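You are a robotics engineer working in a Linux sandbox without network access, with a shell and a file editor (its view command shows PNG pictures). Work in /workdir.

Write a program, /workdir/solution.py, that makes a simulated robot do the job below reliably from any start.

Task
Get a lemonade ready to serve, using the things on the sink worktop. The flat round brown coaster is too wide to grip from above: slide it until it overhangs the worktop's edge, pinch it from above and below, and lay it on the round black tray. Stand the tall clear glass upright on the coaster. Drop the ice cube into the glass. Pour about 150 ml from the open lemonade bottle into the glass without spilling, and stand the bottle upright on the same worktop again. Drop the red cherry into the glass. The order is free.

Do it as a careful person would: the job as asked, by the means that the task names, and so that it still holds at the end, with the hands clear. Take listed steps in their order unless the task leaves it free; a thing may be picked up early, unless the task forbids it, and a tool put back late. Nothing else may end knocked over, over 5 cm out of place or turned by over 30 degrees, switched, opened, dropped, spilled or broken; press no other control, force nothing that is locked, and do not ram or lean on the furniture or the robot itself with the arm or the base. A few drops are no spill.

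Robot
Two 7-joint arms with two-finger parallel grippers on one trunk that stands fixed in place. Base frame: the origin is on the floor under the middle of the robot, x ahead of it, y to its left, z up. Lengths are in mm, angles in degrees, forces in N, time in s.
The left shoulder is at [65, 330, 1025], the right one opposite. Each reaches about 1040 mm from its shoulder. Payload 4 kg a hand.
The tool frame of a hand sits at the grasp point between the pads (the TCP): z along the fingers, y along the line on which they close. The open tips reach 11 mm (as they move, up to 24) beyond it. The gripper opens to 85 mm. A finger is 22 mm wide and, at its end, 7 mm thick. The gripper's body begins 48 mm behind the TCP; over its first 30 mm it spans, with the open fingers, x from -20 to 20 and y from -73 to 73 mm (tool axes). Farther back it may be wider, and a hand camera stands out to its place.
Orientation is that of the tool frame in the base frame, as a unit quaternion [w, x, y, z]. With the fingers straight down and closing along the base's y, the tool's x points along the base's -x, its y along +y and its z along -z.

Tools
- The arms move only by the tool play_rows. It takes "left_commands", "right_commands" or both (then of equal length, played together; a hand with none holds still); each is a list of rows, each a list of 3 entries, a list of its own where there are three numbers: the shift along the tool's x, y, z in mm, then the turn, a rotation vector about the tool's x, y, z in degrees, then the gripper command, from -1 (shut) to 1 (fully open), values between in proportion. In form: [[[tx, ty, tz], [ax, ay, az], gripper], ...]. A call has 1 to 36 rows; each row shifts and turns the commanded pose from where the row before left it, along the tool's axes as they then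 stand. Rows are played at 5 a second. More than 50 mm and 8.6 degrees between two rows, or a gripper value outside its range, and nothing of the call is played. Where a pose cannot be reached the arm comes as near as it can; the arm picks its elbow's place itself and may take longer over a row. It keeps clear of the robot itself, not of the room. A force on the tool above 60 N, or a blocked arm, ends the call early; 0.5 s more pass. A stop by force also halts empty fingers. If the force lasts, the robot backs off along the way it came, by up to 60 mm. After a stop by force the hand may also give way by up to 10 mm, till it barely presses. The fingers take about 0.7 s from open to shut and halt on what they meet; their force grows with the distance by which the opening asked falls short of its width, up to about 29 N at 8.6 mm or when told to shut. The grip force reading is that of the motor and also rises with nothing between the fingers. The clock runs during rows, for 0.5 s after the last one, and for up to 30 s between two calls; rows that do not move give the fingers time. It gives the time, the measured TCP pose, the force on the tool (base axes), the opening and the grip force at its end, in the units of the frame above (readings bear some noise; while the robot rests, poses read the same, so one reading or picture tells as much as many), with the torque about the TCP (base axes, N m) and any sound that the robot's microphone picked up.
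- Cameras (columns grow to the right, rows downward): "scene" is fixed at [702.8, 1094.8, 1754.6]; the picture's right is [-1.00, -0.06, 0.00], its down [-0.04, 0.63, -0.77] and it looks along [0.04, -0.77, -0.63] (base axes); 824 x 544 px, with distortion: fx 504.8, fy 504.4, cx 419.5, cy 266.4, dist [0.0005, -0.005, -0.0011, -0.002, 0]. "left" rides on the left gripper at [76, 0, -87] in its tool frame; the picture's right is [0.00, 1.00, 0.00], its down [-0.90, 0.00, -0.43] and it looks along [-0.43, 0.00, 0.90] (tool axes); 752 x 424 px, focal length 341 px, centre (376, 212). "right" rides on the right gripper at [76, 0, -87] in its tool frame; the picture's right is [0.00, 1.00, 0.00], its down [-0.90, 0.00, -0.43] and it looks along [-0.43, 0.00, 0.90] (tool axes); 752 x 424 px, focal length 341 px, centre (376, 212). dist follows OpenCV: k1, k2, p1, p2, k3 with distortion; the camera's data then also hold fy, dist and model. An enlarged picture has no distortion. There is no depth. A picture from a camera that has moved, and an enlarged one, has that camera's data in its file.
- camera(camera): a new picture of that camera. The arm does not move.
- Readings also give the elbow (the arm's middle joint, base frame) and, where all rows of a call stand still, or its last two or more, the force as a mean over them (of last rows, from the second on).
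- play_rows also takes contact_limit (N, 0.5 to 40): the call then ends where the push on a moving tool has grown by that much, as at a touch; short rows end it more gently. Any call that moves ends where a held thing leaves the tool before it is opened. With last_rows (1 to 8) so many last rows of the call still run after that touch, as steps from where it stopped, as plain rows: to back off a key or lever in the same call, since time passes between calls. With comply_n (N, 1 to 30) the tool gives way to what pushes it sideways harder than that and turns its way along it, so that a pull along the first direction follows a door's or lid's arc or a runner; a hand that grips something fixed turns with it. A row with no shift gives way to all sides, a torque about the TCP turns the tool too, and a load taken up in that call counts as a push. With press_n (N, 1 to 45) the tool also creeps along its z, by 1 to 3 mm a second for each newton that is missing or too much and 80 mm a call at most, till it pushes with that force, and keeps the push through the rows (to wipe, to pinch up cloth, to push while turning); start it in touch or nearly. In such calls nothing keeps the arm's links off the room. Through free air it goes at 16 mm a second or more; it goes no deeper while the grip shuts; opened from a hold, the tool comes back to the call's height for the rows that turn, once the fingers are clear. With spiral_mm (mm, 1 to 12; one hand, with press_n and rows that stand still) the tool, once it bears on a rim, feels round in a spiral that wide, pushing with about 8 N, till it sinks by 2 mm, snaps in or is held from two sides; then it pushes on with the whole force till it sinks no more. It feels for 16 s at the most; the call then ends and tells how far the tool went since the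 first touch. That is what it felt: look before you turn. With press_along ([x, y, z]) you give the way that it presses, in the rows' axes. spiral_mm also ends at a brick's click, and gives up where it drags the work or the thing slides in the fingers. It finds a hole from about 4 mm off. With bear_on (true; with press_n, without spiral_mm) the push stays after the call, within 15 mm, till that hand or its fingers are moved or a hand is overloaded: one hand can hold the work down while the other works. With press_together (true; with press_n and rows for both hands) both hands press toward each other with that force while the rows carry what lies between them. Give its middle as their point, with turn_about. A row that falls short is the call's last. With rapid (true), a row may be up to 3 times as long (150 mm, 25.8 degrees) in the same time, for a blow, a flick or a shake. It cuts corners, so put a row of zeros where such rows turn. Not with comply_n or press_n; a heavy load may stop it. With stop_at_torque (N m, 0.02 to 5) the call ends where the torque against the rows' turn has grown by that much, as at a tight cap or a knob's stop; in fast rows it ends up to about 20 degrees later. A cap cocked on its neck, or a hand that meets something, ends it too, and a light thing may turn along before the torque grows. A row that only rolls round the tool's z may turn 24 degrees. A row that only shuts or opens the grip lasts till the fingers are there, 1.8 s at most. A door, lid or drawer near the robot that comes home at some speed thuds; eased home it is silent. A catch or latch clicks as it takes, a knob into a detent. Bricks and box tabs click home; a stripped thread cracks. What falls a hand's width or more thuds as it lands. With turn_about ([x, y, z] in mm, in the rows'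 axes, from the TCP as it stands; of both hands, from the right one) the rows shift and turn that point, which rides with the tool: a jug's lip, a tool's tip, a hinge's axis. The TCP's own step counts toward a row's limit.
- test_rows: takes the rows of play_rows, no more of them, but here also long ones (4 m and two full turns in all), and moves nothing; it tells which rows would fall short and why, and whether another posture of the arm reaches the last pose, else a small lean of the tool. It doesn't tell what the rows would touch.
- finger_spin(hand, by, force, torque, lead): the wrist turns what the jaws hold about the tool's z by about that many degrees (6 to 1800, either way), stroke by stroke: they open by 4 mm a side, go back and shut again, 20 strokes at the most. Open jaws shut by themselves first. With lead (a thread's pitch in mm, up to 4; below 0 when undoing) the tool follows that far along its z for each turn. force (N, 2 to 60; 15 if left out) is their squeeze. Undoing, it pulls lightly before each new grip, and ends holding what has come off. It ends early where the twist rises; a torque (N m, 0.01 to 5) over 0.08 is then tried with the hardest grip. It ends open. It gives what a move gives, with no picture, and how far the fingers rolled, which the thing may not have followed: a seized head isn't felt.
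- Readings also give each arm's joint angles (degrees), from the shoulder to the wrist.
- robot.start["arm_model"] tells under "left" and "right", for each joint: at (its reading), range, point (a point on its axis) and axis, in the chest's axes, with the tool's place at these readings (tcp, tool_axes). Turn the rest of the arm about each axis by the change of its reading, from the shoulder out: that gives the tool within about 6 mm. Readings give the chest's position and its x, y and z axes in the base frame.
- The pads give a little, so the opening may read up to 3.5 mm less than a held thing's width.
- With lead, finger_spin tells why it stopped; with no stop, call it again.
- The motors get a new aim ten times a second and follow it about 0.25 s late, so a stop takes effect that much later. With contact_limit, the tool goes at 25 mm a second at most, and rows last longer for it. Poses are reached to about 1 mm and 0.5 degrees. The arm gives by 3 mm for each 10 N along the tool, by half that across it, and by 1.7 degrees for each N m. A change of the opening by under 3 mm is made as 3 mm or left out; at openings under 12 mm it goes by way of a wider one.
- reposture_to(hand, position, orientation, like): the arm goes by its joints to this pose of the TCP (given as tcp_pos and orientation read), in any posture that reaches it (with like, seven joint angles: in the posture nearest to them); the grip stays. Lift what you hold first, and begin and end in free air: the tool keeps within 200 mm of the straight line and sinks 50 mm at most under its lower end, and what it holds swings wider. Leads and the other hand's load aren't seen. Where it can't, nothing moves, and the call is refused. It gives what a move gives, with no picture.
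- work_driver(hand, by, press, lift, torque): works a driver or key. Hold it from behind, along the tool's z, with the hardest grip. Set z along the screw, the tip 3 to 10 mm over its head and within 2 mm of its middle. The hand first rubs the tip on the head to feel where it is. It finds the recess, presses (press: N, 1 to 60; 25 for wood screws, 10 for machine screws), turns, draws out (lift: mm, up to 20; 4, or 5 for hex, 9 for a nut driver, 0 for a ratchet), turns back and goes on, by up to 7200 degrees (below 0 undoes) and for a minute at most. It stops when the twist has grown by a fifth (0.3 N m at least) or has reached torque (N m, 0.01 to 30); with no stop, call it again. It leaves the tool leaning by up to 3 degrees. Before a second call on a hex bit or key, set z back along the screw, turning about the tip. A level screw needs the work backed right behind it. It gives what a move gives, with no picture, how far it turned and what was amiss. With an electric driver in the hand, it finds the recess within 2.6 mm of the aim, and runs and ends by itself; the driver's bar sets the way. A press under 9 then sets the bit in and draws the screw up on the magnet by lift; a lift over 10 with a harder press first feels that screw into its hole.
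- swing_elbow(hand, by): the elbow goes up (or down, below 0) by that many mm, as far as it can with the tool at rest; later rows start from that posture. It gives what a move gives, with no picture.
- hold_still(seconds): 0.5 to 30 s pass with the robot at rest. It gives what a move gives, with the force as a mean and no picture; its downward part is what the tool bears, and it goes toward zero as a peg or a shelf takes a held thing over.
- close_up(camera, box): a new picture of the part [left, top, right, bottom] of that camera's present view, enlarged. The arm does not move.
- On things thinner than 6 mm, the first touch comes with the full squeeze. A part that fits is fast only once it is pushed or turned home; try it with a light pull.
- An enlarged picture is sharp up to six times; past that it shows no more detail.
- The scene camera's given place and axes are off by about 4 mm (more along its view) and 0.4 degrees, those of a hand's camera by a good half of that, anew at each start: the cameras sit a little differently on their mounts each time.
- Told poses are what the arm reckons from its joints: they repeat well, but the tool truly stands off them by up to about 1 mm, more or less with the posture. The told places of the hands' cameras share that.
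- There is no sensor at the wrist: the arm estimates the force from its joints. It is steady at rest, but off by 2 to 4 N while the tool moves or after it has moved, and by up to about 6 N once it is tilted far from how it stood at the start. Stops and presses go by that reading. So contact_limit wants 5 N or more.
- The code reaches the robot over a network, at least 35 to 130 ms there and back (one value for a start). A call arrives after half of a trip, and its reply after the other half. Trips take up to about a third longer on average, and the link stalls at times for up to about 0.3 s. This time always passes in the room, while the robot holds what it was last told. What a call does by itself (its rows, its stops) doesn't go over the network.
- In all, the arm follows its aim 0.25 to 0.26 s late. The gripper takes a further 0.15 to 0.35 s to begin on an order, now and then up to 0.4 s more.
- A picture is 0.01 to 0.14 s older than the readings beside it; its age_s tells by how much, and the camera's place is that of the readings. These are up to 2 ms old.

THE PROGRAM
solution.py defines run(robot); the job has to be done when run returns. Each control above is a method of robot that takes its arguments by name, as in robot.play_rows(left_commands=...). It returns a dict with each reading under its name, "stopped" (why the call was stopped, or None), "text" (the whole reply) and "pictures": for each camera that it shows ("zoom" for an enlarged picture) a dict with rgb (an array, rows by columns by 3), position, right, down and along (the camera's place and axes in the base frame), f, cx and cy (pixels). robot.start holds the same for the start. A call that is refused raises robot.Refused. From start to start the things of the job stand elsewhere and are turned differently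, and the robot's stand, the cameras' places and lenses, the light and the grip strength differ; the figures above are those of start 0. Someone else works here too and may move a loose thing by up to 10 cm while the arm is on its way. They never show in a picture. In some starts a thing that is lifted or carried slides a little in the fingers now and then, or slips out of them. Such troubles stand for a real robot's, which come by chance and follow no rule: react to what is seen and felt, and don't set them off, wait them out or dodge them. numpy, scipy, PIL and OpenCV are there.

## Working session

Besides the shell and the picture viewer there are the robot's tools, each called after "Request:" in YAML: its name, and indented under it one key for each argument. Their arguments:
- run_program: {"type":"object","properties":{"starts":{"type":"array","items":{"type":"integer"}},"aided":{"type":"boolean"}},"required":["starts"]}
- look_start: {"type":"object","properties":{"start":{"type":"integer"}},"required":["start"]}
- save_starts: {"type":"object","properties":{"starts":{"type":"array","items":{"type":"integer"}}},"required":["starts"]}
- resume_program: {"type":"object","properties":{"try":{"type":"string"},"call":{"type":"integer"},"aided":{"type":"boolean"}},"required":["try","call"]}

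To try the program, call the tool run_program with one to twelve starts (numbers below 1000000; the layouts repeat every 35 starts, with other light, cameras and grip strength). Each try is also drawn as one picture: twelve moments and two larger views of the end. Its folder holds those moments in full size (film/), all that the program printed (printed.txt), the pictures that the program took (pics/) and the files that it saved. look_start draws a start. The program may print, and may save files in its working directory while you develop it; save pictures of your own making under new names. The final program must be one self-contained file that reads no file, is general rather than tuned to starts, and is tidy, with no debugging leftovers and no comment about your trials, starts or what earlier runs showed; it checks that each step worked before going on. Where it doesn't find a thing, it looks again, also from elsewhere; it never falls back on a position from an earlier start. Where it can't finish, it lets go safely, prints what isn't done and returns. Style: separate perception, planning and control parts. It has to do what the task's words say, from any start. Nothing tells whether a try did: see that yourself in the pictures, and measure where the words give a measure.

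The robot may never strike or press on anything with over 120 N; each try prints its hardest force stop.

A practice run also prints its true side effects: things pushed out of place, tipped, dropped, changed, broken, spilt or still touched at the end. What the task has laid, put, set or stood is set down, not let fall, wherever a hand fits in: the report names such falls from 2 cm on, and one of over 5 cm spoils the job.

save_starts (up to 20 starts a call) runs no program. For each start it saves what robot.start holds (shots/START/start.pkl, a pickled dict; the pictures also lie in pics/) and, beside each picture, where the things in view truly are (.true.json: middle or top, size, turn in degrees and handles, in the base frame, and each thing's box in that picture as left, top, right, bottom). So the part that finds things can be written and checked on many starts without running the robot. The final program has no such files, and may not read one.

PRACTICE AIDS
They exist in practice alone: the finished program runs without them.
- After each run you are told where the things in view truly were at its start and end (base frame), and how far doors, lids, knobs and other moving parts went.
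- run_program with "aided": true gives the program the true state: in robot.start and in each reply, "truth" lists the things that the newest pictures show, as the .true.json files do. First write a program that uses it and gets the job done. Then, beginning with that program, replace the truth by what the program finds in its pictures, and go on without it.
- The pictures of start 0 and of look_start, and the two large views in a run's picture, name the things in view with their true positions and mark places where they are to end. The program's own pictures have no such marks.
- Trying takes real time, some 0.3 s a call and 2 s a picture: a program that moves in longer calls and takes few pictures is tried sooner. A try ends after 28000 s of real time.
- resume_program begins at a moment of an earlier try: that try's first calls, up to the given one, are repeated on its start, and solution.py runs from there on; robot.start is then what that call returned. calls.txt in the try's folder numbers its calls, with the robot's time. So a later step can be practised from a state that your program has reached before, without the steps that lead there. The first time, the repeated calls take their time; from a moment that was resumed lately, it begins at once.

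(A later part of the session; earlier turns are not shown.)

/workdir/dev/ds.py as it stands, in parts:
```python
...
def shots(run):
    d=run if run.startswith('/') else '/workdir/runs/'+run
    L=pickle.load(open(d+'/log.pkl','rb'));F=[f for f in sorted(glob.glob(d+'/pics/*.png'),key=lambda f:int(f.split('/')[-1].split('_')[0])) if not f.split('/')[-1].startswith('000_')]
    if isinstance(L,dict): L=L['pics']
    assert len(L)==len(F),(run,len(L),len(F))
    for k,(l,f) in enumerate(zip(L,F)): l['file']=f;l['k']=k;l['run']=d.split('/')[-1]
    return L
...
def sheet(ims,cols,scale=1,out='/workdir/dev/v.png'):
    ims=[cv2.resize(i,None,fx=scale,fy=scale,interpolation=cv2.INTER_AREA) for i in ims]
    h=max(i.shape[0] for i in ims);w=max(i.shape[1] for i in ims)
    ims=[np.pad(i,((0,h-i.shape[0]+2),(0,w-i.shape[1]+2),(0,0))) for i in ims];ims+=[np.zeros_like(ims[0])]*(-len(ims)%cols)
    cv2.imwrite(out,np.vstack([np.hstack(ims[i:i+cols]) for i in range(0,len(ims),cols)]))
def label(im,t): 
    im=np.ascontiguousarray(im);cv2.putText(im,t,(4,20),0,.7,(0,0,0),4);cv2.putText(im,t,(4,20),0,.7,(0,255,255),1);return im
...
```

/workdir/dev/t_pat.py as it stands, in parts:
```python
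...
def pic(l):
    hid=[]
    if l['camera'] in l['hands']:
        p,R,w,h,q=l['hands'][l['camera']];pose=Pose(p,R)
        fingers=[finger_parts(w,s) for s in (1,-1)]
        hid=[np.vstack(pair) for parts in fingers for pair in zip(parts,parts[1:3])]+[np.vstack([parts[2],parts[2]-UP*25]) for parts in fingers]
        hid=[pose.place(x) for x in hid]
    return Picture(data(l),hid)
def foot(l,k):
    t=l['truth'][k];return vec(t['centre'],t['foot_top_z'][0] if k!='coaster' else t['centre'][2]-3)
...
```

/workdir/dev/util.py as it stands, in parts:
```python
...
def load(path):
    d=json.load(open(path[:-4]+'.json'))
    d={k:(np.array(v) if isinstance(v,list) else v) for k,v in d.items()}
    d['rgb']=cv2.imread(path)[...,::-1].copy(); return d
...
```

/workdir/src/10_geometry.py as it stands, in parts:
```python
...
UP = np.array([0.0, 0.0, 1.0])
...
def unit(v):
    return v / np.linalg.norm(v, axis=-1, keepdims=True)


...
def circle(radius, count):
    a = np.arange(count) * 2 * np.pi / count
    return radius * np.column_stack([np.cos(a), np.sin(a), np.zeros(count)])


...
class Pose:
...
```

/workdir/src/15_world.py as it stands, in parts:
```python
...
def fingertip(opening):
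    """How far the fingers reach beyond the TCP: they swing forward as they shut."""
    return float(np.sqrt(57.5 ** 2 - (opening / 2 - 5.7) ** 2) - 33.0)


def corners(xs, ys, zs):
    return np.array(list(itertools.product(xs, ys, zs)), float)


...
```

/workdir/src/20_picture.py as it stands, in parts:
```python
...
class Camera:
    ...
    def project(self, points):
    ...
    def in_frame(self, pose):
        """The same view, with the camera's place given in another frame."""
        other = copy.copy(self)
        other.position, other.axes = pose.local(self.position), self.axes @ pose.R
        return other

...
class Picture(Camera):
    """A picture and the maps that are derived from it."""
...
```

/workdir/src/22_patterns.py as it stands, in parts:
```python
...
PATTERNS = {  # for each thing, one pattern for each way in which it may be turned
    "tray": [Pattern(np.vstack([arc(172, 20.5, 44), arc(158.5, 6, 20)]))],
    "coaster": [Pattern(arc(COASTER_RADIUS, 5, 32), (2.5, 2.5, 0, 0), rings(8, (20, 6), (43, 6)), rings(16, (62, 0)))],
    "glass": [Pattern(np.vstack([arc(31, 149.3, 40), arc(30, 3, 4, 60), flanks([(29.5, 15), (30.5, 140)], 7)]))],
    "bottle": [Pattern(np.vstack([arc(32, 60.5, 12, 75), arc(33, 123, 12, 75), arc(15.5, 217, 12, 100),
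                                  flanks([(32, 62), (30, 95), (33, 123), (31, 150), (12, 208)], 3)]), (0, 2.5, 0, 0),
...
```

```bash
cd /workdir; cat dev/aid.py; cat dev/build.sh dev/ds.py dev/mock.py; ls runs
```

```text
# ---------------- dev tail: truth-based perception, logging, dataset ----------------
import pickle, time, traceback
NAMES={'tray':'round tray','coaster':'coaster','glass':'tall glass','ice':'ice cube','bottle':'lemonade bottle','cherry':'cocktail cherry','cap':'lid','spray':'spray bottle','soap':'washing-up liquid','top':'right sink unit worktop'}
TRUE={};LOG=[];T0=time.time();CUR={'tag':'survey'};JOB=[None]
def note_truth(reply):
    for t in reply.get('truth',[]):
        for k,v in NAMES.items():
            if t['name']==v:
                if k!='top' and k in TRUE and np.linalg.norm(np.array(t['centre'])-TRUE[k]['centre'])>2 and not (JOB[0] and JOB[0].holder(k)):
                    print('      truth: %s %s -> %s tilt %s'%(k,TRUE[k]['centre'],t['centre'],t['tilt']))
                TRUE[k]=t
def true_foot(k):
    t=TRUE[k]; return vec(t['centre'],t['foot_top_z'][0] if k!='coaster' else t['centre'][2]-3)
_call=Link.call
def call(self,tool,**kw):
    t=time.time()
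    try: r=_call(self,tool,**kw)
    except Trouble as e:
        print('   REFUSED',tool,e); raise
    note_truth(r); dt=time.time()-t
    if tool in('play_rows','reposture_to','hold_still'):
        side='left' if ('left_commands' in kw or kw.get('hand')=='left') else 'right';k=side+'_'
        rows=kw.get(k+'commands',[])
        extra=[l for l in r['text'].split('\n') if not l.startswith(('left_','right_','chest','clock','stops so far')) and 'joints allow' not in l]
        print(f"{time.time()-T0:5.0f}r {dt:4.1f} {r['clock']:6.1f} {side[0]} {tool[:4]}{len(rows):3d}",[round(x) for x in r[k+'tcp_pos']],'F',[round(x) for x in r[k+'wrist_force']],'w',r[k+'gripper_width'],round(r[k+'finger_force']),'q',[round(x) for x in r[k+'joint angles']],(r['stopped'] or '')[:110],str(extra or '')[:150])
    elif tool=='test_rows':
        if 'fall short' in r['text']: print('   test_rows:',r['text'][:300])
    else:
        p=next(iter(r['pictures'].values()))
        LOG.append(dict(tag=CUR['tag'],tool=tool,camera=kw['camera'],position=np.array(p['position']),f=p['f'],cx=p['cx'],truth={k:dict(v) for k,v in TRUE.items()},shown=[t['name'] for t in r.get('truth',[])],
            hands={s:(h.pose.p,h.pose.R,h.width,h.hold.name if h.hold else None,h.posture) for s,h in JOB[0].hands.items()},real=dt))
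        print(f"{time.time()-T0:5.0f}r {dt:4.1f}        pic {len(LOG)-1} {tool} {kw['camera']} {CUR['tag']}")
    return r
Link.call=call
def first_sight(picture):
    az=TRUE['top']['yaw']+90; tray=true_foot('tray'); w=Worktop(vec(tray,910)-heading(az)*242,az,-546,627)
    return World(w,{'tray':tray},[(w.at(320,v),340,240) for v in range(-600,601,200)])
def find_all(world,pictures):
    w=world.worktop
    return World(w,{k:true_foot(k) for k in SHAPES if k in TRUE},[(true_foot(k),r,h) for k,r,h in(('spray',60,270),('soap',50,225)) if k in TRUE],TRUE['ice']['yaw'])
def find_again(world,name,pictures):
    P=dict(world.places)
    for k in P:
        if not JOB[0].holder(k): P[k]=true_foot(k)
    return replace(world,places=P,ice_yaw=TRUE['ice']['yaw'])
_look=Crew.look_for
def look_for(self,name,hand):
    CUR['tag']=traceback.extract_stack()[-2].name+':'+name; _look(self,name,hand)
Crew.look_for=look_for
def run_pour(self,hand,watcher,tilt):
    CUR['tag']='lip'
    hand.move(tilt.poses(0,45),STEADY); watcher.picture(); watcher.picture(tilt.lip(45)+corners((-40,40),(-40,40),(-70,30)))
    hand.move(tilt.poses(45,0),STEADY); self.poured=150
Job.run_pour=run_pour
def run(robot):
    note_truth(robot.start)
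    JOB[0]=job=Job(robot)
    try: job.work()
    except Exception: traceback.print_exc(file=__import__('sys').stdout)
    pickle.dump(LOG,open('log.pkl','wb'))
#!/bin/bash
cd /workdir; cat src/*.py "$@" > solution.py; python3 -m py_compile solution.py
"""Dataset of the pictures taken in aided runs."""
import sys,glob,pickle,json,cv2,numpy as np; sys.path.insert(0,'/workdir'); sys.path.insert(0,'/workdir/dev')
def shots(run):
    d=run if run.startswith('/') else '/workdir/runs/'+run
    L=pickle.load(open(d+'/log.pkl','rb'));F=[f for f in sorted(glob.glob(d+'/pics/*.png'),key=lambda f:int(f.split('/')[-1].split('_')[0])) if not f.split('/')[-1].startswith('000_')]
    if isinstance(L,dict): L=L['pics']
    assert len(L)==len(F),(run,len(L),len(F))
    for k,(l,f) in enumerate(zip(L,F)): l['file']=f;l['k']=k;l['run']=d.split('/')[-1]
    return L
def data(l):
    d=json.load(open(l['file'][:-4]+'.json'));d['rgb']=cv2.imread(l['file'])[...,::-1].copy();return d
def sheet(ims,cols,scale=1,out='/workdir/dev/v.png'):
    ims=[cv2.resize(i,None,fx=scale,fy=scale,interpolation=cv2.INTER_AREA) for i in ims]
    h=max(i.shape[0] for i in ims);w=max(i.shape[1] for i in ims)
    ims=[np.pad(i,((0,h-i.shape[0]+2),(0,w-i.shape[1]+2),(0,0))) for i in ims];ims+=[np.zeros_like(ims[0])]*(-len(ims)%cols)
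    cv2.imwrite(out,np.vstack([np.hstack(ims[i:i+cols]) for i in range(0,len(ims),cols)]))
def label(im,t): 
    im=np.ascontiguousarray(im);cv2.putText(im,t,(4,20),0,.7,(0,0,0),4);cv2.putText(im,t,(4,20),0,.7,(0,255,255),1);return im
if __name__=='__main__':
    L=shots(sys.argv[1]);ks=[int(k) for k in sys.argv[4:]]
    sheet([label(cv2.imread(L[k]['file']),'%d %s'%(k,L[k]['tag'])) for k in ks],int(sys.argv[2]),float(sys.argv[3]))
"""Kinematic stand-in for the robot, for checking the program's logic offline."""
import sys,os,time,pickle,json; sys.path.insert(0,'/workdir'); sys.path.insert(0,'/workdir/dev')
import solution as S
from solution import np,Pose,Rotation,UP,vec,heading,turn,apart
from t_plan import true_world,arms_of
NAMES={'tray':'round tray','coaster':'coaster','glass':'tall glass','ice':'ice cube','bottle':'lemonade bottle','cherry':'cocktail cherry','cap':'lid'}
H={'tray':24,'coaster':6,'glass':150,'ice':24,'bottle':233,'cherry':19,'cap':16};WID={'coaster':6,'glass':62,'ice':26,'bottle':58,'cherry':20}
class Mock:
    class Refused(Exception): pass
    def __init__(s,n,seed=None):
        s.d=pickle.load(open(f'/workdir/shots/{n%35}/start.pkl','rb'));s.W=true_world(n%35);s.arms=arms_of(n%35);s.clock=0
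        s.q={k:np.array(s.d[k+'_joint angles']) for k in S.SIDES};s.w={k:85. for k in S.SIDES};s.held={k:None for k in S.SIDES}
        s.P={k:s.fk(k) for k in S.SIDES};s.rng=np.random.default_rng(n);s.move=n>=35;s.moved=set();s.hits=[]
        s.start={**s.d,**s.reply()};s.start['pictures']=s.d['pictures']
    def fk(s,k):
        p,R,_,_=s.arms[k].forward(s.q[k][None]);return Pose(p[0],R[0])
    def truth(s):
        w=s.W.worktop
        T=[dict(name=NAMES[k],centre=list((p+UP*H[k]/2).round()),foot_top_z=[round(p[2]),0],yaw=s.W.ice_yaw,tilt=0) for k,p in s.W.places.items()]
        T+=[dict(name=n,centre=list(c[0]),foot_top_z=[910,0],tilt=0) for n,c in zip(('spray bottle','washing-up liquid'),s.W.clutter)]
        return T+[dict(name='right sink unit worktop',yaw=w.azimuth-90)]
    def reply(s,stopped=None,text=''):
        r=dict(stopped=stopped,text=text,clock=s.clock,truth=s.truth())
        for k in S.SIDES:
            x,y,z,w=Rotation.from_matrix(s.P[k].R).as_quat()
            r.update({k+'_tcp_pos':s.P[k].p,k+'_orientation':[w,x,y,z],k+'_joint angles':s.q[k],k+'_gripper_width':round(s.w[k],1),k+'_finger_force':28 if s.held[k] else 0,k+'_wrist_force':[0,0,0]})
        return r
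    def camera(s,camera): return dict(pictures={camera:s.d['pictures'][camera]},truth=s.truth())
    def close_up(s,camera,box): return dict(pictures={'zoom':s.d['pictures'][camera]},truth=s.truth())
    def hold_still(s,seconds): s.clock+=seconds; return s.reply()
    def reposture_to(s,hand,position,orientation,like):
        s.q[hand]=np.array(like);s.P[hand]=s.fk(hand);s.clock+=6;return s.reply()
    def test_rows(s,**kw):
        k='left' if 'left_commands' in kw else 'right';P,q=s.P[k],s.q[k][None]
        for t,a,g in kw[k+'_commands']:
            N=Pose(P.place(t),P.R@turn(a,1))
            for x in S.sweep([P,N],50,9)[1:]: q,m=s.arms[k].solve(q,[x],6)
            if m[0]>4: return dict(text='would fall short')
            P=N
        return dict(text='every row is in reach')
    def play_rows(s,contact_limit=None,**kw):
        k='left' if 'left_commands' in kw else 'right';rows=kw[k+'_commands'];assert 1<=len(rows)<=36;s.clock+=.5
        for t,a,g in rows:
            assert np.linalg.norm(t)<=50 and np.linalg.norm(a)<=8.6 and -1<=g<=1
            N=Pose(s.P[k].place(t),s.P[k].R@turn(a,1));q,m=s.arms[k].solve(s.q[k][None],[N],6);s.clock+=.2
            if m[0]>8: print('MOCK: out of reach',m)
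            s.q[k]=q[0];old,s.P[k]=s.P[k],N;P=s.W.places;want=(g+1)*42.5
            if s.held[k]:
                n,loc=s.held[k]
                if want>WID[n]: s.held[k]=None;s.w[k]=want;P[n]=s.W.set_down(n,P[n])
                else:
                    P[n]=N.place(loc)
                    if contact_limit and P[n][2]<s.W.set_down(n,P[n])[2]: return s.reply('touch')
            else:
                s.w[k]=want
                if want<1:
                    for n in WID:
                        l=N.local(P[n]+UP*(min(H[n]/2,N.p[2]-P[n][2]) if H[n]<100 else N.p[2]-P[n][2]))
                        if np.abs(l[:2]).max()<12 and -15<l[2]<(70 if n=='coaster' else 28): s.held[k]=(n,N.local(P[n]));s.w[k]=WID[n]
                pts=N.place(S.hand_points(round(s.w[k])))
                if contact_limit and s.W.gap_to_room(pts).min()<0: return s.reply('touch')
                tip=N.place(S.lowest_corner(s.w[k],75))
                if tip[2]<915 and abs(s.w[k]-55)<1 and apart(tip,P['coaster'])<43: P['coaster']=vec(tip+S.unit(vec(P['coaster']-tip,0))*43,910)
                for n in WID:
                    if s.move and n not in s.moved and apart(N.p,P[n])<220 and N.p[2]<1120 and P[n][2]==910:
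                        s.moved.add(n)
                        for _ in range(50):
                            c=P[n]+heading(s.rng.uniform(0,360))*s.rng.uniform(30,100);r=S.SHAPES[n][0][0]
                            if s.W.worktop.margin(c)>r+12 and s.W.gap_to_things(c,(n,))>r+10 and apart(c,P['tray'])>180+r and apart(c,N.p)>120: P[n]=c;break
            pts=N.place(S.hand_points(round(s.w[k])))
            g=min(s.W.gap_to_room(pts).min(),s.W.gap_to_things(pts,('coaster','ice','cherry')+((s.held[k][0],) if s.held[k] else ())).min())
            if g<-2: s.hits.append((round(s.clock),round(g)))
        return s.reply()
if __name__=='__main__':
    os.makedirs('/tmp/mock',exist_ok=True);os.chdir('/tmp/mock')
    import io,contextlib
    for n in map(int,sys.argv[1:]):
        m=Mock(n);S.TRUE.clear();S.JOB[0]=None;t=time.time();f=io.StringIO()
        with contextlib.redirect_stdout(f): S.run(m)
        out=f.getvalue();open(f'/tmp/mock/{n}.txt','w').write(out);P=m.W.places
        ok=apart(P['coaster'],P['tray'])<30 and all(apart(P[k],P['coaster'])<15 for k in('glass','ice','cherry')) and S.JOB[0].poured>0 and not any(m.held.values())
        print(n,'OK' if ok else 'FAIL','sim %d cpu %d'%(m.clock,time.time()-t),'swings',out.count(' repo'),'hits',m.hits[:3],[l[16:] for l in out.split('\n') if l.startswith(('While','Not done','MOCK','Trace'))][:6],flush=True)
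003_start0
004_start0
005_start0
006_start0
007_start0
008_start0
009_start1
009_start17
009_start4
009_start6
```

View /workdir/start0/pics/000_scene.png

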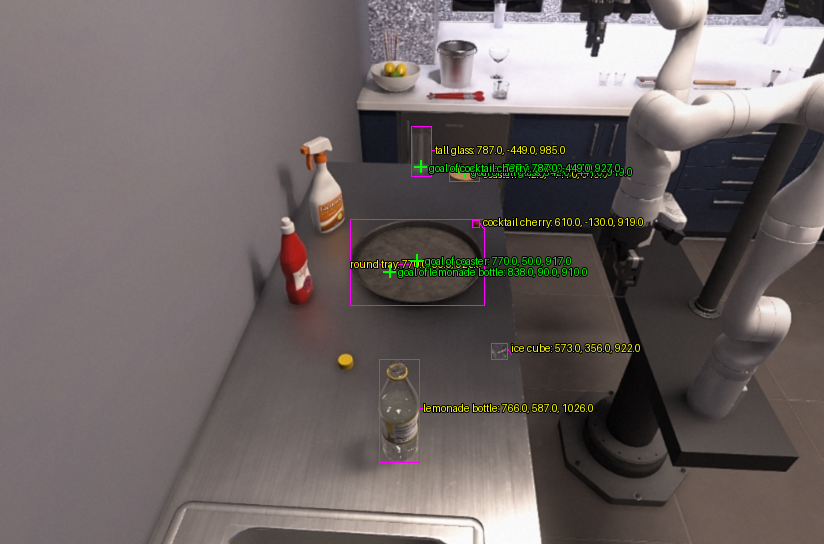

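```bash
cd /workdir; cat dev/t_pat.py dev/t_sur.py dev/t_near.py dev/t_lev.py dev/t_plan.py dev/lg.sh dev/t_ik.py; ls runs/009_start1; ls runs/009_start1/pics | head -8
```

```text
import sys,time,glob;sys.path.insert(0,'dev')
from ds import *
from solution import *
from t_plan import true_world
def pic(l):
    hid=[]
    if l['camera'] in l['hands']:
        p,R,w,h,q=l['hands'][l['camera']];pose=Pose(p,R)
        fingers=[finger_parts(w,s) for s in (1,-1)]
        hid=[np.vstack(pair) for parts in fingers for pair in zip(parts,parts[1:3])]+[np.vstack([parts[2],parts[2]-UP*25]) for parts in fingers]
        hid=[pose.place(x) for x in hid]
    return Picture(data(l),hid)
def foot(l,k):
    t=l['truth'][k];return vec(t['centre'],t['foot_top_z'][0] if k!='coaster' else t['centre'][2]-3)
if __name__=='__main__':
  for run in sys.argv[1:]:
    L=shots(run);S=[l for l in L if l['tag']=='survey' and l['camera']!='scene'];P=[pic(l) for l in S]
    W=true_world(int(run.split('start')[1])%35);w=W.worktop
    G=grid(w.at(300,0),650,6);A=w.margin(G)>-20
    for name in PATTERNS:
        t=time.time();tr=foot(S[-1],name) if name in S[-1]['truth'] else W.places[name]
        C=candidates(PATTERNS[name],P,G,6,A,8);t1=time.time()-t
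        F=[sharpen(PATTERNS[name],P,c,6,2.0) for c in C]
        print(run,name,'%.1f %.1fs'%(t1,time.time()-t),' '.join('%.2f(%d)'%(f.score,apart(f.place,tr)) for f in F),np.round(max(F,key=lambda f:f.score).place-tr,1),flush=True)
import sys;sys.path.insert(0,'dev')
from t_pat import *
for run in sys.argv[1:]:
    t=time.time();L=shots(run);S=[l for l in L if l['tag']=='survey' and l['camera']!='scene'];P=[pic(l) for l in S]
    T=true_world(int(run.split('start')[1])%35);w=T.worktop
    tr=[find_tray(P,T.places['tray']+UP*dz,12,6) for dz in range(-9,10,3)]
    print(run,'tray z',[round(s.score,2) for s in tr],np.round(tr[3].place-T.places['tray'],1))
    wt=find_worktop(P,tr[3].place);print('  worktop',round(wt.azimuth-w.azimuth,1),np.round(w.coordinates(wt.origin),1),wt.right_end,wt.left_end,'%.0fs'%(time.time()-t))
    W=World(wt,{'tray':tr[3].place})
    for name in ('bottle','coaster','cherry','cap','glass','ice'):
        truth=foot(S[-1],name) if name in S[-1]['truth'] else T.places[name]
        if name=='ice':
            W.clutter=find_clutter(W,P);print('  clutter',[np.round(w.coordinates(c[0])) for c in W.clutter],'true',[np.round(w.coordinates(foot(L[-1],k))) for k in('spray','soap')])
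        Q=[p.without(W.bodies(('tray','ice')),W.worktop.surface(8)) for p in P] if name=='ice' else P
        G=W.set_down(name,grid(wt.at(300,0),700,6));F=[sharpen(PATTERNS[name],Q,c,6,1.5) for c in candidates(PATTERNS[name],Q,G,6,wt.margin(G)>-10,6)]
        b=max(F,key=lambda f:f.score);W=W.with_place(name,b.place)
        print('  %-8s'%name,' '.join('%.2f(%d)'%(f.score,apart(f.place,truth)) for f in F),np.round(b.place-truth,1),'%.0fs'%(time.time()-t),wrap(ICE_YAWS[b.variant]-S[-1]['truth']['ice']['yaw'],90) if name=='ice' else '',flush=True)
import sys;sys.path.insert(0,'dev')
from t_pat import *
def world_of(l,T):
    held=[h[3] for h in l['hands'].values()]
    return replace(T,places={k:foot(l,k) for k in SHAPES if k in l['truth'] and k not in held})
if __name__=='__main__':
  only=sys.argv[1]
  for run in sys.argv[2:]:
    L=shots(run);T=true_world(int(run.split('start')[1])%35);out={}
    for l,z in zip(L,L[1:]):
        if ':' not in l['tag'] or l['tool']!='camera' or z['tool']!='close_up' or only not in l['tag']: continue
        name=l['tag'].split(':')[1];W=world_of(l,T);P=[pic(l),pic(z)]
        if name not in W.places: continue
        truth=W.places[name]
        Q=[p.without(W.bodies(('tray','ice')),W.worktop.surface(8)) for p in P] if name=='ice' else P
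        G=W.set_down(name,grid(truth+[2,-3,0],130,6));F=[sharpen(PATTERNS[name],Q,c,6,1.0) for c in candidates(PATTERNS[name],Q,G,6,W.worktop.margin(G)>-10,6)]
        b=max(F,key=lambda f:f.score);g=max([f.score for f in F if apart(f.place,truth)>12],default=0)
        out.setdefault(l['tag'],[]).append('%d: %.2f/%.2f %s%s'%(l['k'],b.score,g,np.round(b.place-truth)[:2].astype(int),' y%d'%wrap(ICE_YAWS[b.variant]-l['truth']['ice']['yaw'],90) if name=='ice' else ''))
    for k,v in out.items(): print(run,'%-22s'%k[-22:],' | '.join(v[:4]),flush=True)
import sys;sys.path.insert(0,'dev')
from t_pat import *
d='/workdir/runs/008_start0/pics/'
def P(k): return Picture(data(dict(file=d+f'{k}_right.png')))
e=P(107);g=max((sharpen(PATTERNS['glass'],[e],np.array([769,50,920.+dz]),18,1.) for dz in(-6,-3,0,3,6)),key=lambda s:s.score);print(g)
F=Pose(g.place,np.eye(3));e=e.in_frame(F);H=np.arange(16,140,.5)
for k in (112,126,137,141,146,152,156,161,165):
    a,b=level_scores(e,P(k).in_frame(F),H);c=a+b
    print(k,'ring %.1f %.2f  foam %.1f %.2f both %.1f %.2f'%(H[a.argmax()],a.max(),H[b.argmax()],b.max(),H[c.argmax()],c.max()),'2nd %.2f'%c[abs(H-H[c.argmax()])>7].max(),'%.0f ml'%volume_up_to(H[c.argmax()]))
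import sys,time,pickle,json; sys.path.insert(0,'/workdir')
from solution import *
def true_world(s):
    T={t['name']:t for t in json.load(open(f'/workdir/shots/{s}/pics/000_scene.true.json'))['things']}
    az=T['right sink unit worktop']['yaw']+90; tray=vec(T['round tray']['centre'],910)
    w=Worktop(tray-heading(az)*242,az,-546,627)
    names={'tray':'round tray','coaster':'coaster','glass':'tall glass','ice':'ice cube','bottle':'lemonade bottle','cherry':'cocktail cherry'}
    P={k:vec(T[v]['centre'],910) for k,v in names.items()}; P['cap']=w.at(242+130,350)
    return World(w,P,[(w.at(242+268,-160),60,270),(w.at(242+278,140),50,225)],T['ice cube']['yaw'])
def arms_of(s):
    d=pickle.load(open(f'/workdir/shots/{s}/start.pkl','rb'))
    return {k:Arm(d['arm_model'][k],d['chest position'],d['chest axes']) for k in SIDES}
def desc(plans,k=0):
    if not plans: return 'NONE'
    p=plans[0];R=p.legs[k].poses[-1].R;R2=p.poses[-1].R
    return '%s%.1f(%d,%d>%d)'%(p.side[0],p.cost,azimuth_of(R[:,2]+1e-3*R[:,0]),np.degrees(np.arcsin(-R[2,2])),azimuth_of(R2[:,2]))
if __name__=='__main__':
  for s in map(int,sys.argv[1:]) if sys.argv[1:] else range(35):
    W=true_world(s);arms=arms_of(s);by={k:station(k,arms[k]).postures for k in SIDES}
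    t=time.time();pl=Planner(arms,W,by);out=[]
    a=pl.push();out.append('push '+desc(a))
    if not a:
        r=pl.make_room(Planner.push);out.append('room '+desc(r))
    else:
        spot=a[0].legs[1].poses[-1].place(a[0].hold.foot);out.append('pinch '+desc(pl.supposing('coaster',spot).pinch()))
    pl=pl.supposing('coaster',W.places['tray']+UP*4)
    out.append('glass '+desc(pl.shift('glass',W.places['tray']+UP*10)))
    pl=pl.supposing('glass',W.places['tray']+UP*10)
    out.append('ice '+desc(pl.drop('ice')));out.append('ch '+desc(pl.drop('cherry')))
    p=pl.pour();out.append('pour '+desc(p))
    if p:
        w=Planner(arms,pl.world,{**by,p[0].side:p[0].postures[-7:]}).by_either_hand(pl.moves.watches(p[0].legs[-1].tilt),sides=[OTHER[p[0].side]]);out.append('watch '+desc(w))
    print(s,' '.join(out),'%.0fs'%(time.time()-t),flush=True)
#!/bin/bash
# dev/lg.sh RUN START [width]
grep -v ' pic ' /workdir/runs/$1_start$2/printed.txt | sed -e 's/stopped in row \([0-9]*\) ([a-z]* hand): the force on the tool changed.*/TOUCH r\1/' -e 's/^ *[0-9]*r *[0-9.]* //' -e 's/, /,/g' | cut -c1-${3:-150}
import sys,re,pickle; sys.path.insert(0,'/workdir'); sys.path.insert(0,'/workdir/dev')
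from solution import *
from t_plan import arms_of
def moves(run,n):
    out=[];last={}
    for l in open(f'/workdir/runs/{run}_start{n}/printed.txt'):
        m=re.search(r' ([lr]) (play|repo) *(\d+) \[.*q \[(.*?)\]',l)
        if m:
            s='left' if m[1]=='l' else 'right';q=np.array(eval(m[4]),float)
            if s in last and m[2]=='play': out.append((s,last[s],q,int(m[3])))
            last[s]=q
    return out
def track(arm,q,poses,W=np.ones(7)):
    for P in poses:
        for it in range(3):
            at,R,pts,axes=arm.forward(q[None])
            e=np.r_[P.p-at[0],250*np.radians(rotation_vector(P.R@R[0].T))]
            J=np.concatenate([np.cross(axes[0],at[0]-pts[0]),250*axes[0]],1).T
            d=W*(J.T@np.linalg.solve((J*W)@J.T+10*np.eye(6),e))
            q=np.clip(q+np.degrees(d),arm.low,arm.high)
    return q
for n in (1,17,4,6):
    A=arms_of(n)
    for s,q0,q1,k in moves('009',n):
        arm=A[s];P=[Pose(*[x[0] for x in arm.forward(q[None])[:2]]) for q in (q0,q1)]
        d,a=P[0].gap(P[1])
        if np.abs(q1-q0).max()<12: continue
        if not any(abs(1+int(max(d/p[0],a/p[1]))-k)<=1 for p in (FAST,STEADY,SLOW)): continue
        q=track(arm,q0,sweep(P,10,2))
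        print(n,s[0],k,'%3.0f %3.0f'%(d,a),q0.astype(int),q1.astype(int),np.round(wrap(q-q1)).astype(int))
calls.txt
film
film.png
log.pkl
pics
printed.txt
solution.py
000_left.json
000_left.png
000_right.json
000_right.png
000_scene.json
000_scene.png
001_scene.json
001_scene.png
```

```bash
cd /workdir; for s in 1 4 6 17; do echo == $s; grep -n -i -B6 -A6 'cherry' runs/009_start$s/printed.txt | grep -v ' pic ' | sed -e 's/^[0-9]*[-:] *[0-9]*r *[0-9.]* //' -e 's/, /,/g' -e 's/q \[[^]]*\]//' | cut -c1-170 | head -22; done; cat runs/009_start1/calls.txt | head -5
```

```text
== 1
 182.1 l play 16 [288,656,1269] F [-1,1,0] w 85.2 0   
 192.7 r repo  0 [445,-234,1270] F [1,-2,2] w 85.2 0   
 194.5 r play  6 [444,-234,1015] F [1,0,2] w 56.4 0   
 195.4 r play  1 [444,-233,1015] F [0,0,2] w 56.4 0   
 197.1 r play  3 [476,-206,958] F [0,-1,1] w 56.4 0   
 198.8 r play  4 [535,-151,973] F [0,-1,2] w 56.4 0   
 202.9 r play 18 [556,-133,938] F [0,-1,3] w 56.4 0   
 204.5 r play  1 [556,-133,938] F [0,-1,2] w 12.4 42   
 208.1 r play 14 [659,8,1127] F [0,-3,1] w 10.4 42   
111:While trying to drop the cherry into the glass: the right hand was stopped: its load is gone.
112:      truth: cherry [663.0,10.0,1108.0] -> [670.0,-62.0,919.0] tilt 97
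 209.7 r play  1 [660,8,1127] F [0,-1,2] w 85.2 0   ['heard: thud']
116:While trying to drop the cherry into the glass: no way was found to take the cherry.
117:While trying to drop the cherry into the glass: no way was found to take the cherry.
118:While trying to drop the cherry into the glass: no way was found to take the cherry.
119:While trying to drop the cherry into the glass: no way was found to take the cherry.
120:Not done: drop the cherry into the glass
== 4
 132.3 r play  1 [546,-468,1109] F [-1,-1,1] w 44.7 0   ['heard: thud']
 133.7 r play  4 [505,-406,1126] F [2,0,-1] w 44.7 0   
 138.4 r play 12 [374,-533,1037] F [1,-1,2] w 56.7 0   
 139.3 r play  1 [375,-534,1039] F [1,0,3] w 56.7 0   
 140.8 r play  3 [338,-510,983] F [2,-1,1] w 56.7 0   
 142.1 r play  2 [304,-488,981] F [2,0,0] w 56.7 0   
 146.3 r play 18 [304,-488,937] F [3,-1,0] w 56.7 0   
 148.0 r play  1 [304,-488,936] F [3,-1,0] w 12.0 39   
 151.8 r play 14 [469,-449,1125] F [0,0,1] w 9.6 38   
103:While trying to drop the cherry into the glass: the right hand was stopped: its load is gone.
104:      truth: cherry [476.0,-453.0,1110.0] -> [490.0,-469.0,919.0] tilt 95
 153.6 r play  1 [469,-449,1125] F [0,0,2] w 85.2 0   ['heard: thud']
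108:While trying to drop the cherry into the glass: no way was found to take the cherry.
109:While trying to drop the cherry into the glass: no way was found to take the cherry.
110:While trying to drop the cherry into the glass: no way was found to take the cherry.
111:While trying to drop the cherry into the glass: no way was found to take the cherry.
112:Not done: drop the cherry into the glass
== 6
124-      truth: ice [724.0,349.0,949.0] -> [719.0,342.0,947.0] tilt 90
 201.6 l play  4 [643,349,1124] F [2,-1,0] w 44.1 0   
 206.1 l play  8 [415,112,1016] F [0,-2,2] w 56.0 0   
 207.0 l play  1 [417,111,1014] F [0,-2,2] w 56.0 0   
 208.8 l play  3 [454,127,958] F [-1,-2,3] w 56.0 0   
 210.7 l play  4 [530,158,974] F [-1,-2,1] w 56.0 0   
 215.1 l play 19 [556,168,937] F [1,0,2] w 56.0 0   
 216.7 l play  1 [556,168,937] F [1,0,2] w 15.6 24   
 220.7 l play 15 [642,348,1128] F [0,-3,0] w 15.2 24   
 223.0 l play  7 [718,350,1111] F [-2,0,1] w 15.2 24   
142:      truth: cherry [723.0,350.0,1093.0] -> [719.0,365.0,945.0] tilt 71
 224.4 l play  1 [718,350,1112] F [-1,0,1] w 32.9 0   ['heard: thud']
144:      truth: cherry [719.0,365.0,945.0] -> [724.0,363.0,942.0] tilt 99
 225.8 l play  4 [642,347,1127] F [1,-1,2] w 32.9 0   
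 231.2 l play 10 [518,733,1076] F [1,-3,0] w 85.1 0   
 232.9 l play  1 [516,735,1075] F [2,-2,-1] w 85.1 0   
 234.4 l play  3 [578,759,1075] F [-1,-2,1] w 85.1 0   
== 17
109-      truth: ice [723.0,-49.0,965.0] -> [715.0,-56.0,946.0] tilt 0
 178.3 l play  4 [653,-9,1125] F [-2,1,0] w 44.0 0   
 183.8 l play 18 [288,656,1267] F [-1,-1,1] w 85.2 0   
 188.4 r play 18 [463,-351,1015] F [-1,2,-1] w 56.4 0   
 189.8 r play  3 [488,-320,957] F [0,2,0] w 56.4 0   
 191.3 r play  4 [540,-256,973] F [0,2,0] w 56.4 0   
 195.5 r play 18 [557,-232,938] F [-1,-1,1] w 56.4 0   
 197.3 r play  1 [557,-233,938] F [0,2,0] w 15.1 29   
 201.1 r play 13 [661,-106,1126] F [0,2,0] w 14.5 29   
 203.2 r play  7 [716,-54,1111] F [-1,1,-1] w 14.5 30   
127-      truth: ice [715.0,-56.0,946.0] -> [717.0,-58.0,946.0] tilt 0
128:      truth: cherry [721.0,-47.0,1094.0] -> [736.0,-53.0,964.0] tilt 67
 204.4 r play  1 [715,-53,1111] F [-1,1,-1] w 32.0 0   ['heard: thud']
 205.9 r play  4 [662,-106,1126] F [0,3,0] w 32.0 0   
 212.7 r play 16 [289,-656,1269] F [0,-1,2] w 84.8 0   
 214.0 l play  1 [288,657,1270] F [-2,-2,2] w 85.2 0   
 221.2 l repo  0 [629,227,1270] F [-3,2,-2] w 85.2 0   
 222.6 l play  4 [628,227,1106] F [-1,0,-1] w 85.2 0   
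 223.4 l play  1 [629,228,1106] F [0,0,-1] w 85.2 0   
1 0.2 s camera
2 9.2 s reposture_to
3 10.0 s play_rows
4 22.6 s reposture_to
5 23.6 s play_rows
```

```bash
cd /workdir; export OMP_NUM_THREADS=1 OPENBLAS_NUM_THREADS=1; dev/build.sh; (python3 dev/t_near.py : 009_start1 009_start6 > /tmp/a.txt &  python3 dev/t_near.py : 009_start17 009_start4 > /tmp/b.txt; wait); cat /tmp/a.txt /tmp/b.txt | sort -k2,2 -s | cut -c1-190
```

```text
009_start6 approach:bottle        61: 0.66/0.28 [0 2] | 63: 0.69/0.28 [-1  2]
009_start17 approach:bottle        55: 0.66/0.17 [ 1 -2] | 57: 0.69/0.20 [ 1 -2]
009_start1 approach:cherry        41: 0.77/0.04 [1 0] | 43: 0.78/0.06 [1 0]
009_start6 approach:cherry        53: 0.76/0.08 [3 2] | 55: 0.74/0.05 [4 2]
009_start17 approach:cherry        47: 0.78/0.06 [1 4] | 49: 0.77/0.05 [1 4]
009_start4 approach:cherry        41: 0.64/0.05 [ 3 -1] | 43: 0.64/0.12 [-1  1]
009_start1 approach:coaster       13: 0.77/0.01 [-1  0] | 15: 0.70/0.04 [-1 -1] | 19: 0.76/0.01 [-2 -4]
009_start6 approach:coaster       13: 0.76/0.06 [1 0] | 15: 0.73/0.04 [1 0] | 17: 0.76/0.06 [1 0] | 19: 0.71/0.04 [1 0]
009_start17 approach:coaster       19: 0.78/0.01 [1 3] | 21: 0.75/0.03 [0 2] | 25: 0.56/0.56 [ 9 10]
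009_start4 approach:coaster       13: 0.78/0.01 [ 1 -1] | 15: 0.75/0.07 [1 0] | 19: 0.62/0.02 [ 1 -1]
009_start1 approach:glass         25: 0.70/0.34 [-1  0] | 27: 0.77/0.36 [ 0 -1]
009_start6 approach:glass         37: 0.76/0.22 [1 0] | 39: 0.81/0.22 [3 0]
009_start17 approach:glass         13: 0.81/0.23 [2 2] | 15: 0.74/0.27 [1 2] | 31: 0.68/0.34 [-2  0] | 33: 0.73/0.35 [-2  0]
009_start4 approach:glass         25: 0.80/0.25 [2 0] | 27: 0.81/0.26 [2 1]
009_start1 approach:ice           33: 0.54/0.09 [-3  0] y2 | 35: 0.59/0.17 [-3  0] y2
009_start6 approach:ice           45: 0.60/0.29 [1 2] y6 | 47: 0.69/0.23 [1 2] y6
009_start17 approach:ice           39: 0.70/0.31 [-1 -2] y-4 | 41: 0.67/0.35 [-1 -2] y-4
009_start4 approach:ice           33: 0.48/0.30 [ 0 -2] y-2 | 35: 0.56/0.21 [ 1 -2] y-2
009_start6 drop:cherry            59: 0.36/0.22 [10  0]
009_start17 drop:cherry            53: 0.35/0.35 [14 23]
009_start1 drop:glass             37: 0.68/0.24 [-3  1]
009_start6 drop:glass             49: 0.70/0.29 [0 0] | 57: 0.70/0.29 [0 1]
009_start17 drop:glass             43: 0.67/0.25 [-2 -1] | 51: 0.73/0.31 [-1  2]
009_start4 drop:glass             37: 0.68/0.27 [1 1]
009_start1 drop:ice               39: 0.35/0.35 [-69 109] y39
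009_start6 drop:ice               51: 0.35/0.35 [-113   79] y-7
009_start17 drop:ice               45: 0.35/0.35 [-133    3] y-17
009_start4 drop:ice               39: 0.35/0.35 [-130   90] y29
009_start1 lay_coaster:coaster    23: 0.77/0.04 [-4 -2]
009_start6 lay_coaster:coaster    35: 0.71/0.04 [1 0]
009_start17 lay_coaster:coaster    29: 0.56/0.02 [6 4]
009_start4 lay_coaster:coaster    23: 0.70/0.01 [1 0]
009_start1 lay_coaster:tray       21: 0.56/0.14 [-4  3]
009_start6 lay_coaster:tray       33: 0.64/0.31 [-1  1]
009_start17 lay_coaster:tray       27: 0.64/0.20 [4 7]
009_start4 lay_coaster:tray       21: 0.68/0.13 [1 0]
009_start1 oaster_to_edge:coaster 17: 0.77/0.00 [-1 -1]
009_start6 oaster_to_edge:coaster 29: 0.77/0.11 [1 0]
009_start17 oaster_to_edge:coaster 23: 0.76/0.00 [1 3]
009_start4 oaster_to_edge:coaster 17: 0.76/0.02 [ 1 -2]
009_start6 pour:glass             65: 0.64/0.26 [-2 -2]
009_start17 pour:glass             59: 0.59/0.59 [14  4]
009_start1 recover:cherry         45: 0.75/0.23 [1 1]
009_start4 recover:cherry         45: 0.69/0.13 [2 1]
009_start6 stand:bottle           69: 0.68/0.26 [1 2]
009_start17 stand:bottle           63: 0.55/0.26 [ 1 -2]
009_start1 stand:coaster          29: 0.28/0.14 [8 1]
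009_start6 stand:coaster          41: 0.32/0.14 [3 7]
009_start17 stand:coaster          35: 0.27/0.12 [ 2 -2]
009_start4 stand:coaster          29: 0.14/0.14 [ 33 -64]
009_start1 stand:glass            31: 0.64/0.29 [ 0 -1]
009_start6 stand:glass            43: 0.71/0.22 [1 0]
009_start17 stand:glass            17: 0.82/0.45 [1 4] | 37: 0.66/0.24 [-2  0]
009_start4 stand:glass            31: 0.69/0.27 [ 1 -2]
```

```bash
cd /workdir; export OMP_NUM_THREADS=1; cat > dev/t_ov.py <<'E'
"""Overlay the truth on pictures: t_ov.py RUN name k..."""
import sys;sys.path.insert(0,'dev')
from t_pat import *
L=shots(sys.argv[1]);name=sys.argv[2];ims=[]
for k in map(int,sys.argv[3:]):
    l=L[k];P=pic(l);im=cv2.imread(l['file'])
    for nm in name.split(','):
        f=foot(l,nm);tw=unit((P.position-f)*[1,1,0]);ax=np.stack([tw,np.cross(UP,tw),UP])
        for u,v in P.project(f+PATTERNS[nm][0].lines[:,0]@ax): cv2.circle(im,(int(u+.5),int(v+.5)),1,(0,255,0),-1)
    ims.append(label(im,'%d %s el %.0f d %.0f'%(k,l['tag'],np.degrees(np.arcsin(unit(P.position-f)[2])),np.linalg.norm(P.position-f))))
sheet(ims,2,1)
E
python3 dev/t_ov.py 009_start17 coaster,glass 25 26 59 60
```

```text
(no output)
```

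View /workdir/dev/v.png

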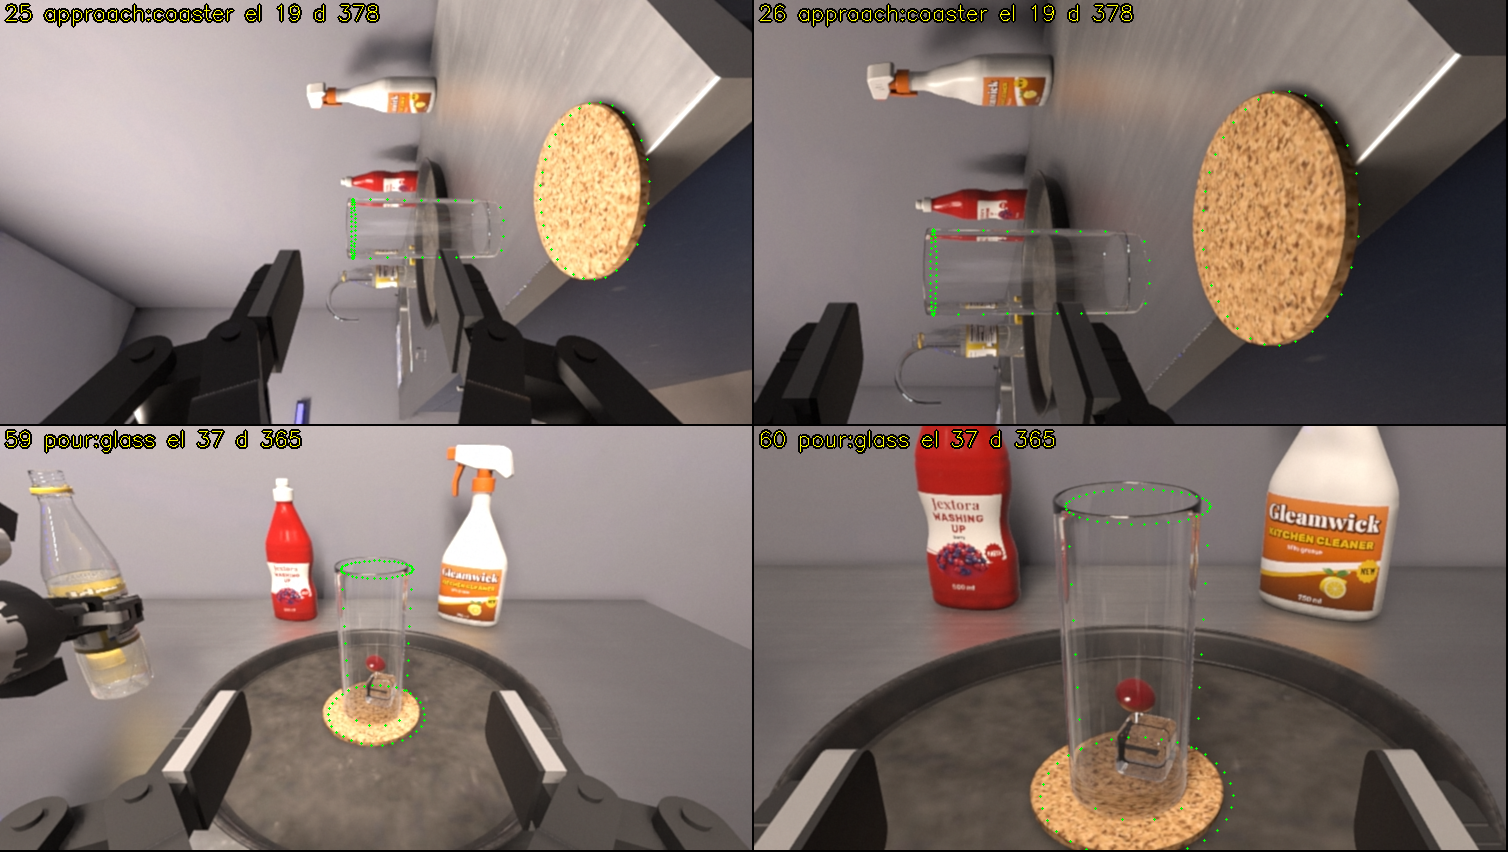

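```bash
cd /workdir; export OMP_NUM_THREADS=1; cat > dev/t_cal.py <<'E'
import sys;sys.path.insert(0,'dev')
from t_pat import *
def start_pic(n,side):
    d=pickle.load(open(f'/workdir/shots/{n}/start.pkl','rb'));w,x,y,z=d[side+'_orientation']
    pose=Pose(np.array(d[side+'_tcp_pos']),Rotation.from_quat([x,y,z,w]).as_matrix())
    return d['pictures'][side],pose,d[side+'_gripper_width']
if __name__=='__main__':
  ims=[]
  for n,side in ((17,'right'),(1,'left'),(4,'right'),(6,'left')):
    d,pose,w=start_pic(n,side);P=Picture(d).in_frame(pose);print(P.position,P.focal,w)
    im=cv2.resize(d['rgb'][...,::-1],None,fx=3,fy=3,interpolation=cv2.INTER_CUBIC);t=fingertip(85)
    for s in(1,-1):
        for c in corners((-11,11),(s*42.5,s*49.5),(t,t-37.5)):
            u,v=P.project(c)*3+1;cv2.circle(im,(int(u),int(v)),3,(0,255,0),-1)
    ims.append(np.hstack([im[720:1270,400:800],im[720:1270,1450:1850]]))
  sheet(ims,2,1)
E
python3 dev/t_cal.py
```

```text
[ 75.02909543   0.92398926 -87.85255308] [341.1 341.1] 85.2
[ 75.82609635  -0.4518261  -86.6518261 ] [341.1 341.1] 85.2
[ 74.6990746    0.62539815 -87.9990746 ] [341.1 341.1] 85.2
[ 75.7  -0.6 -86.7] [341.1 341.1] 85.1
```

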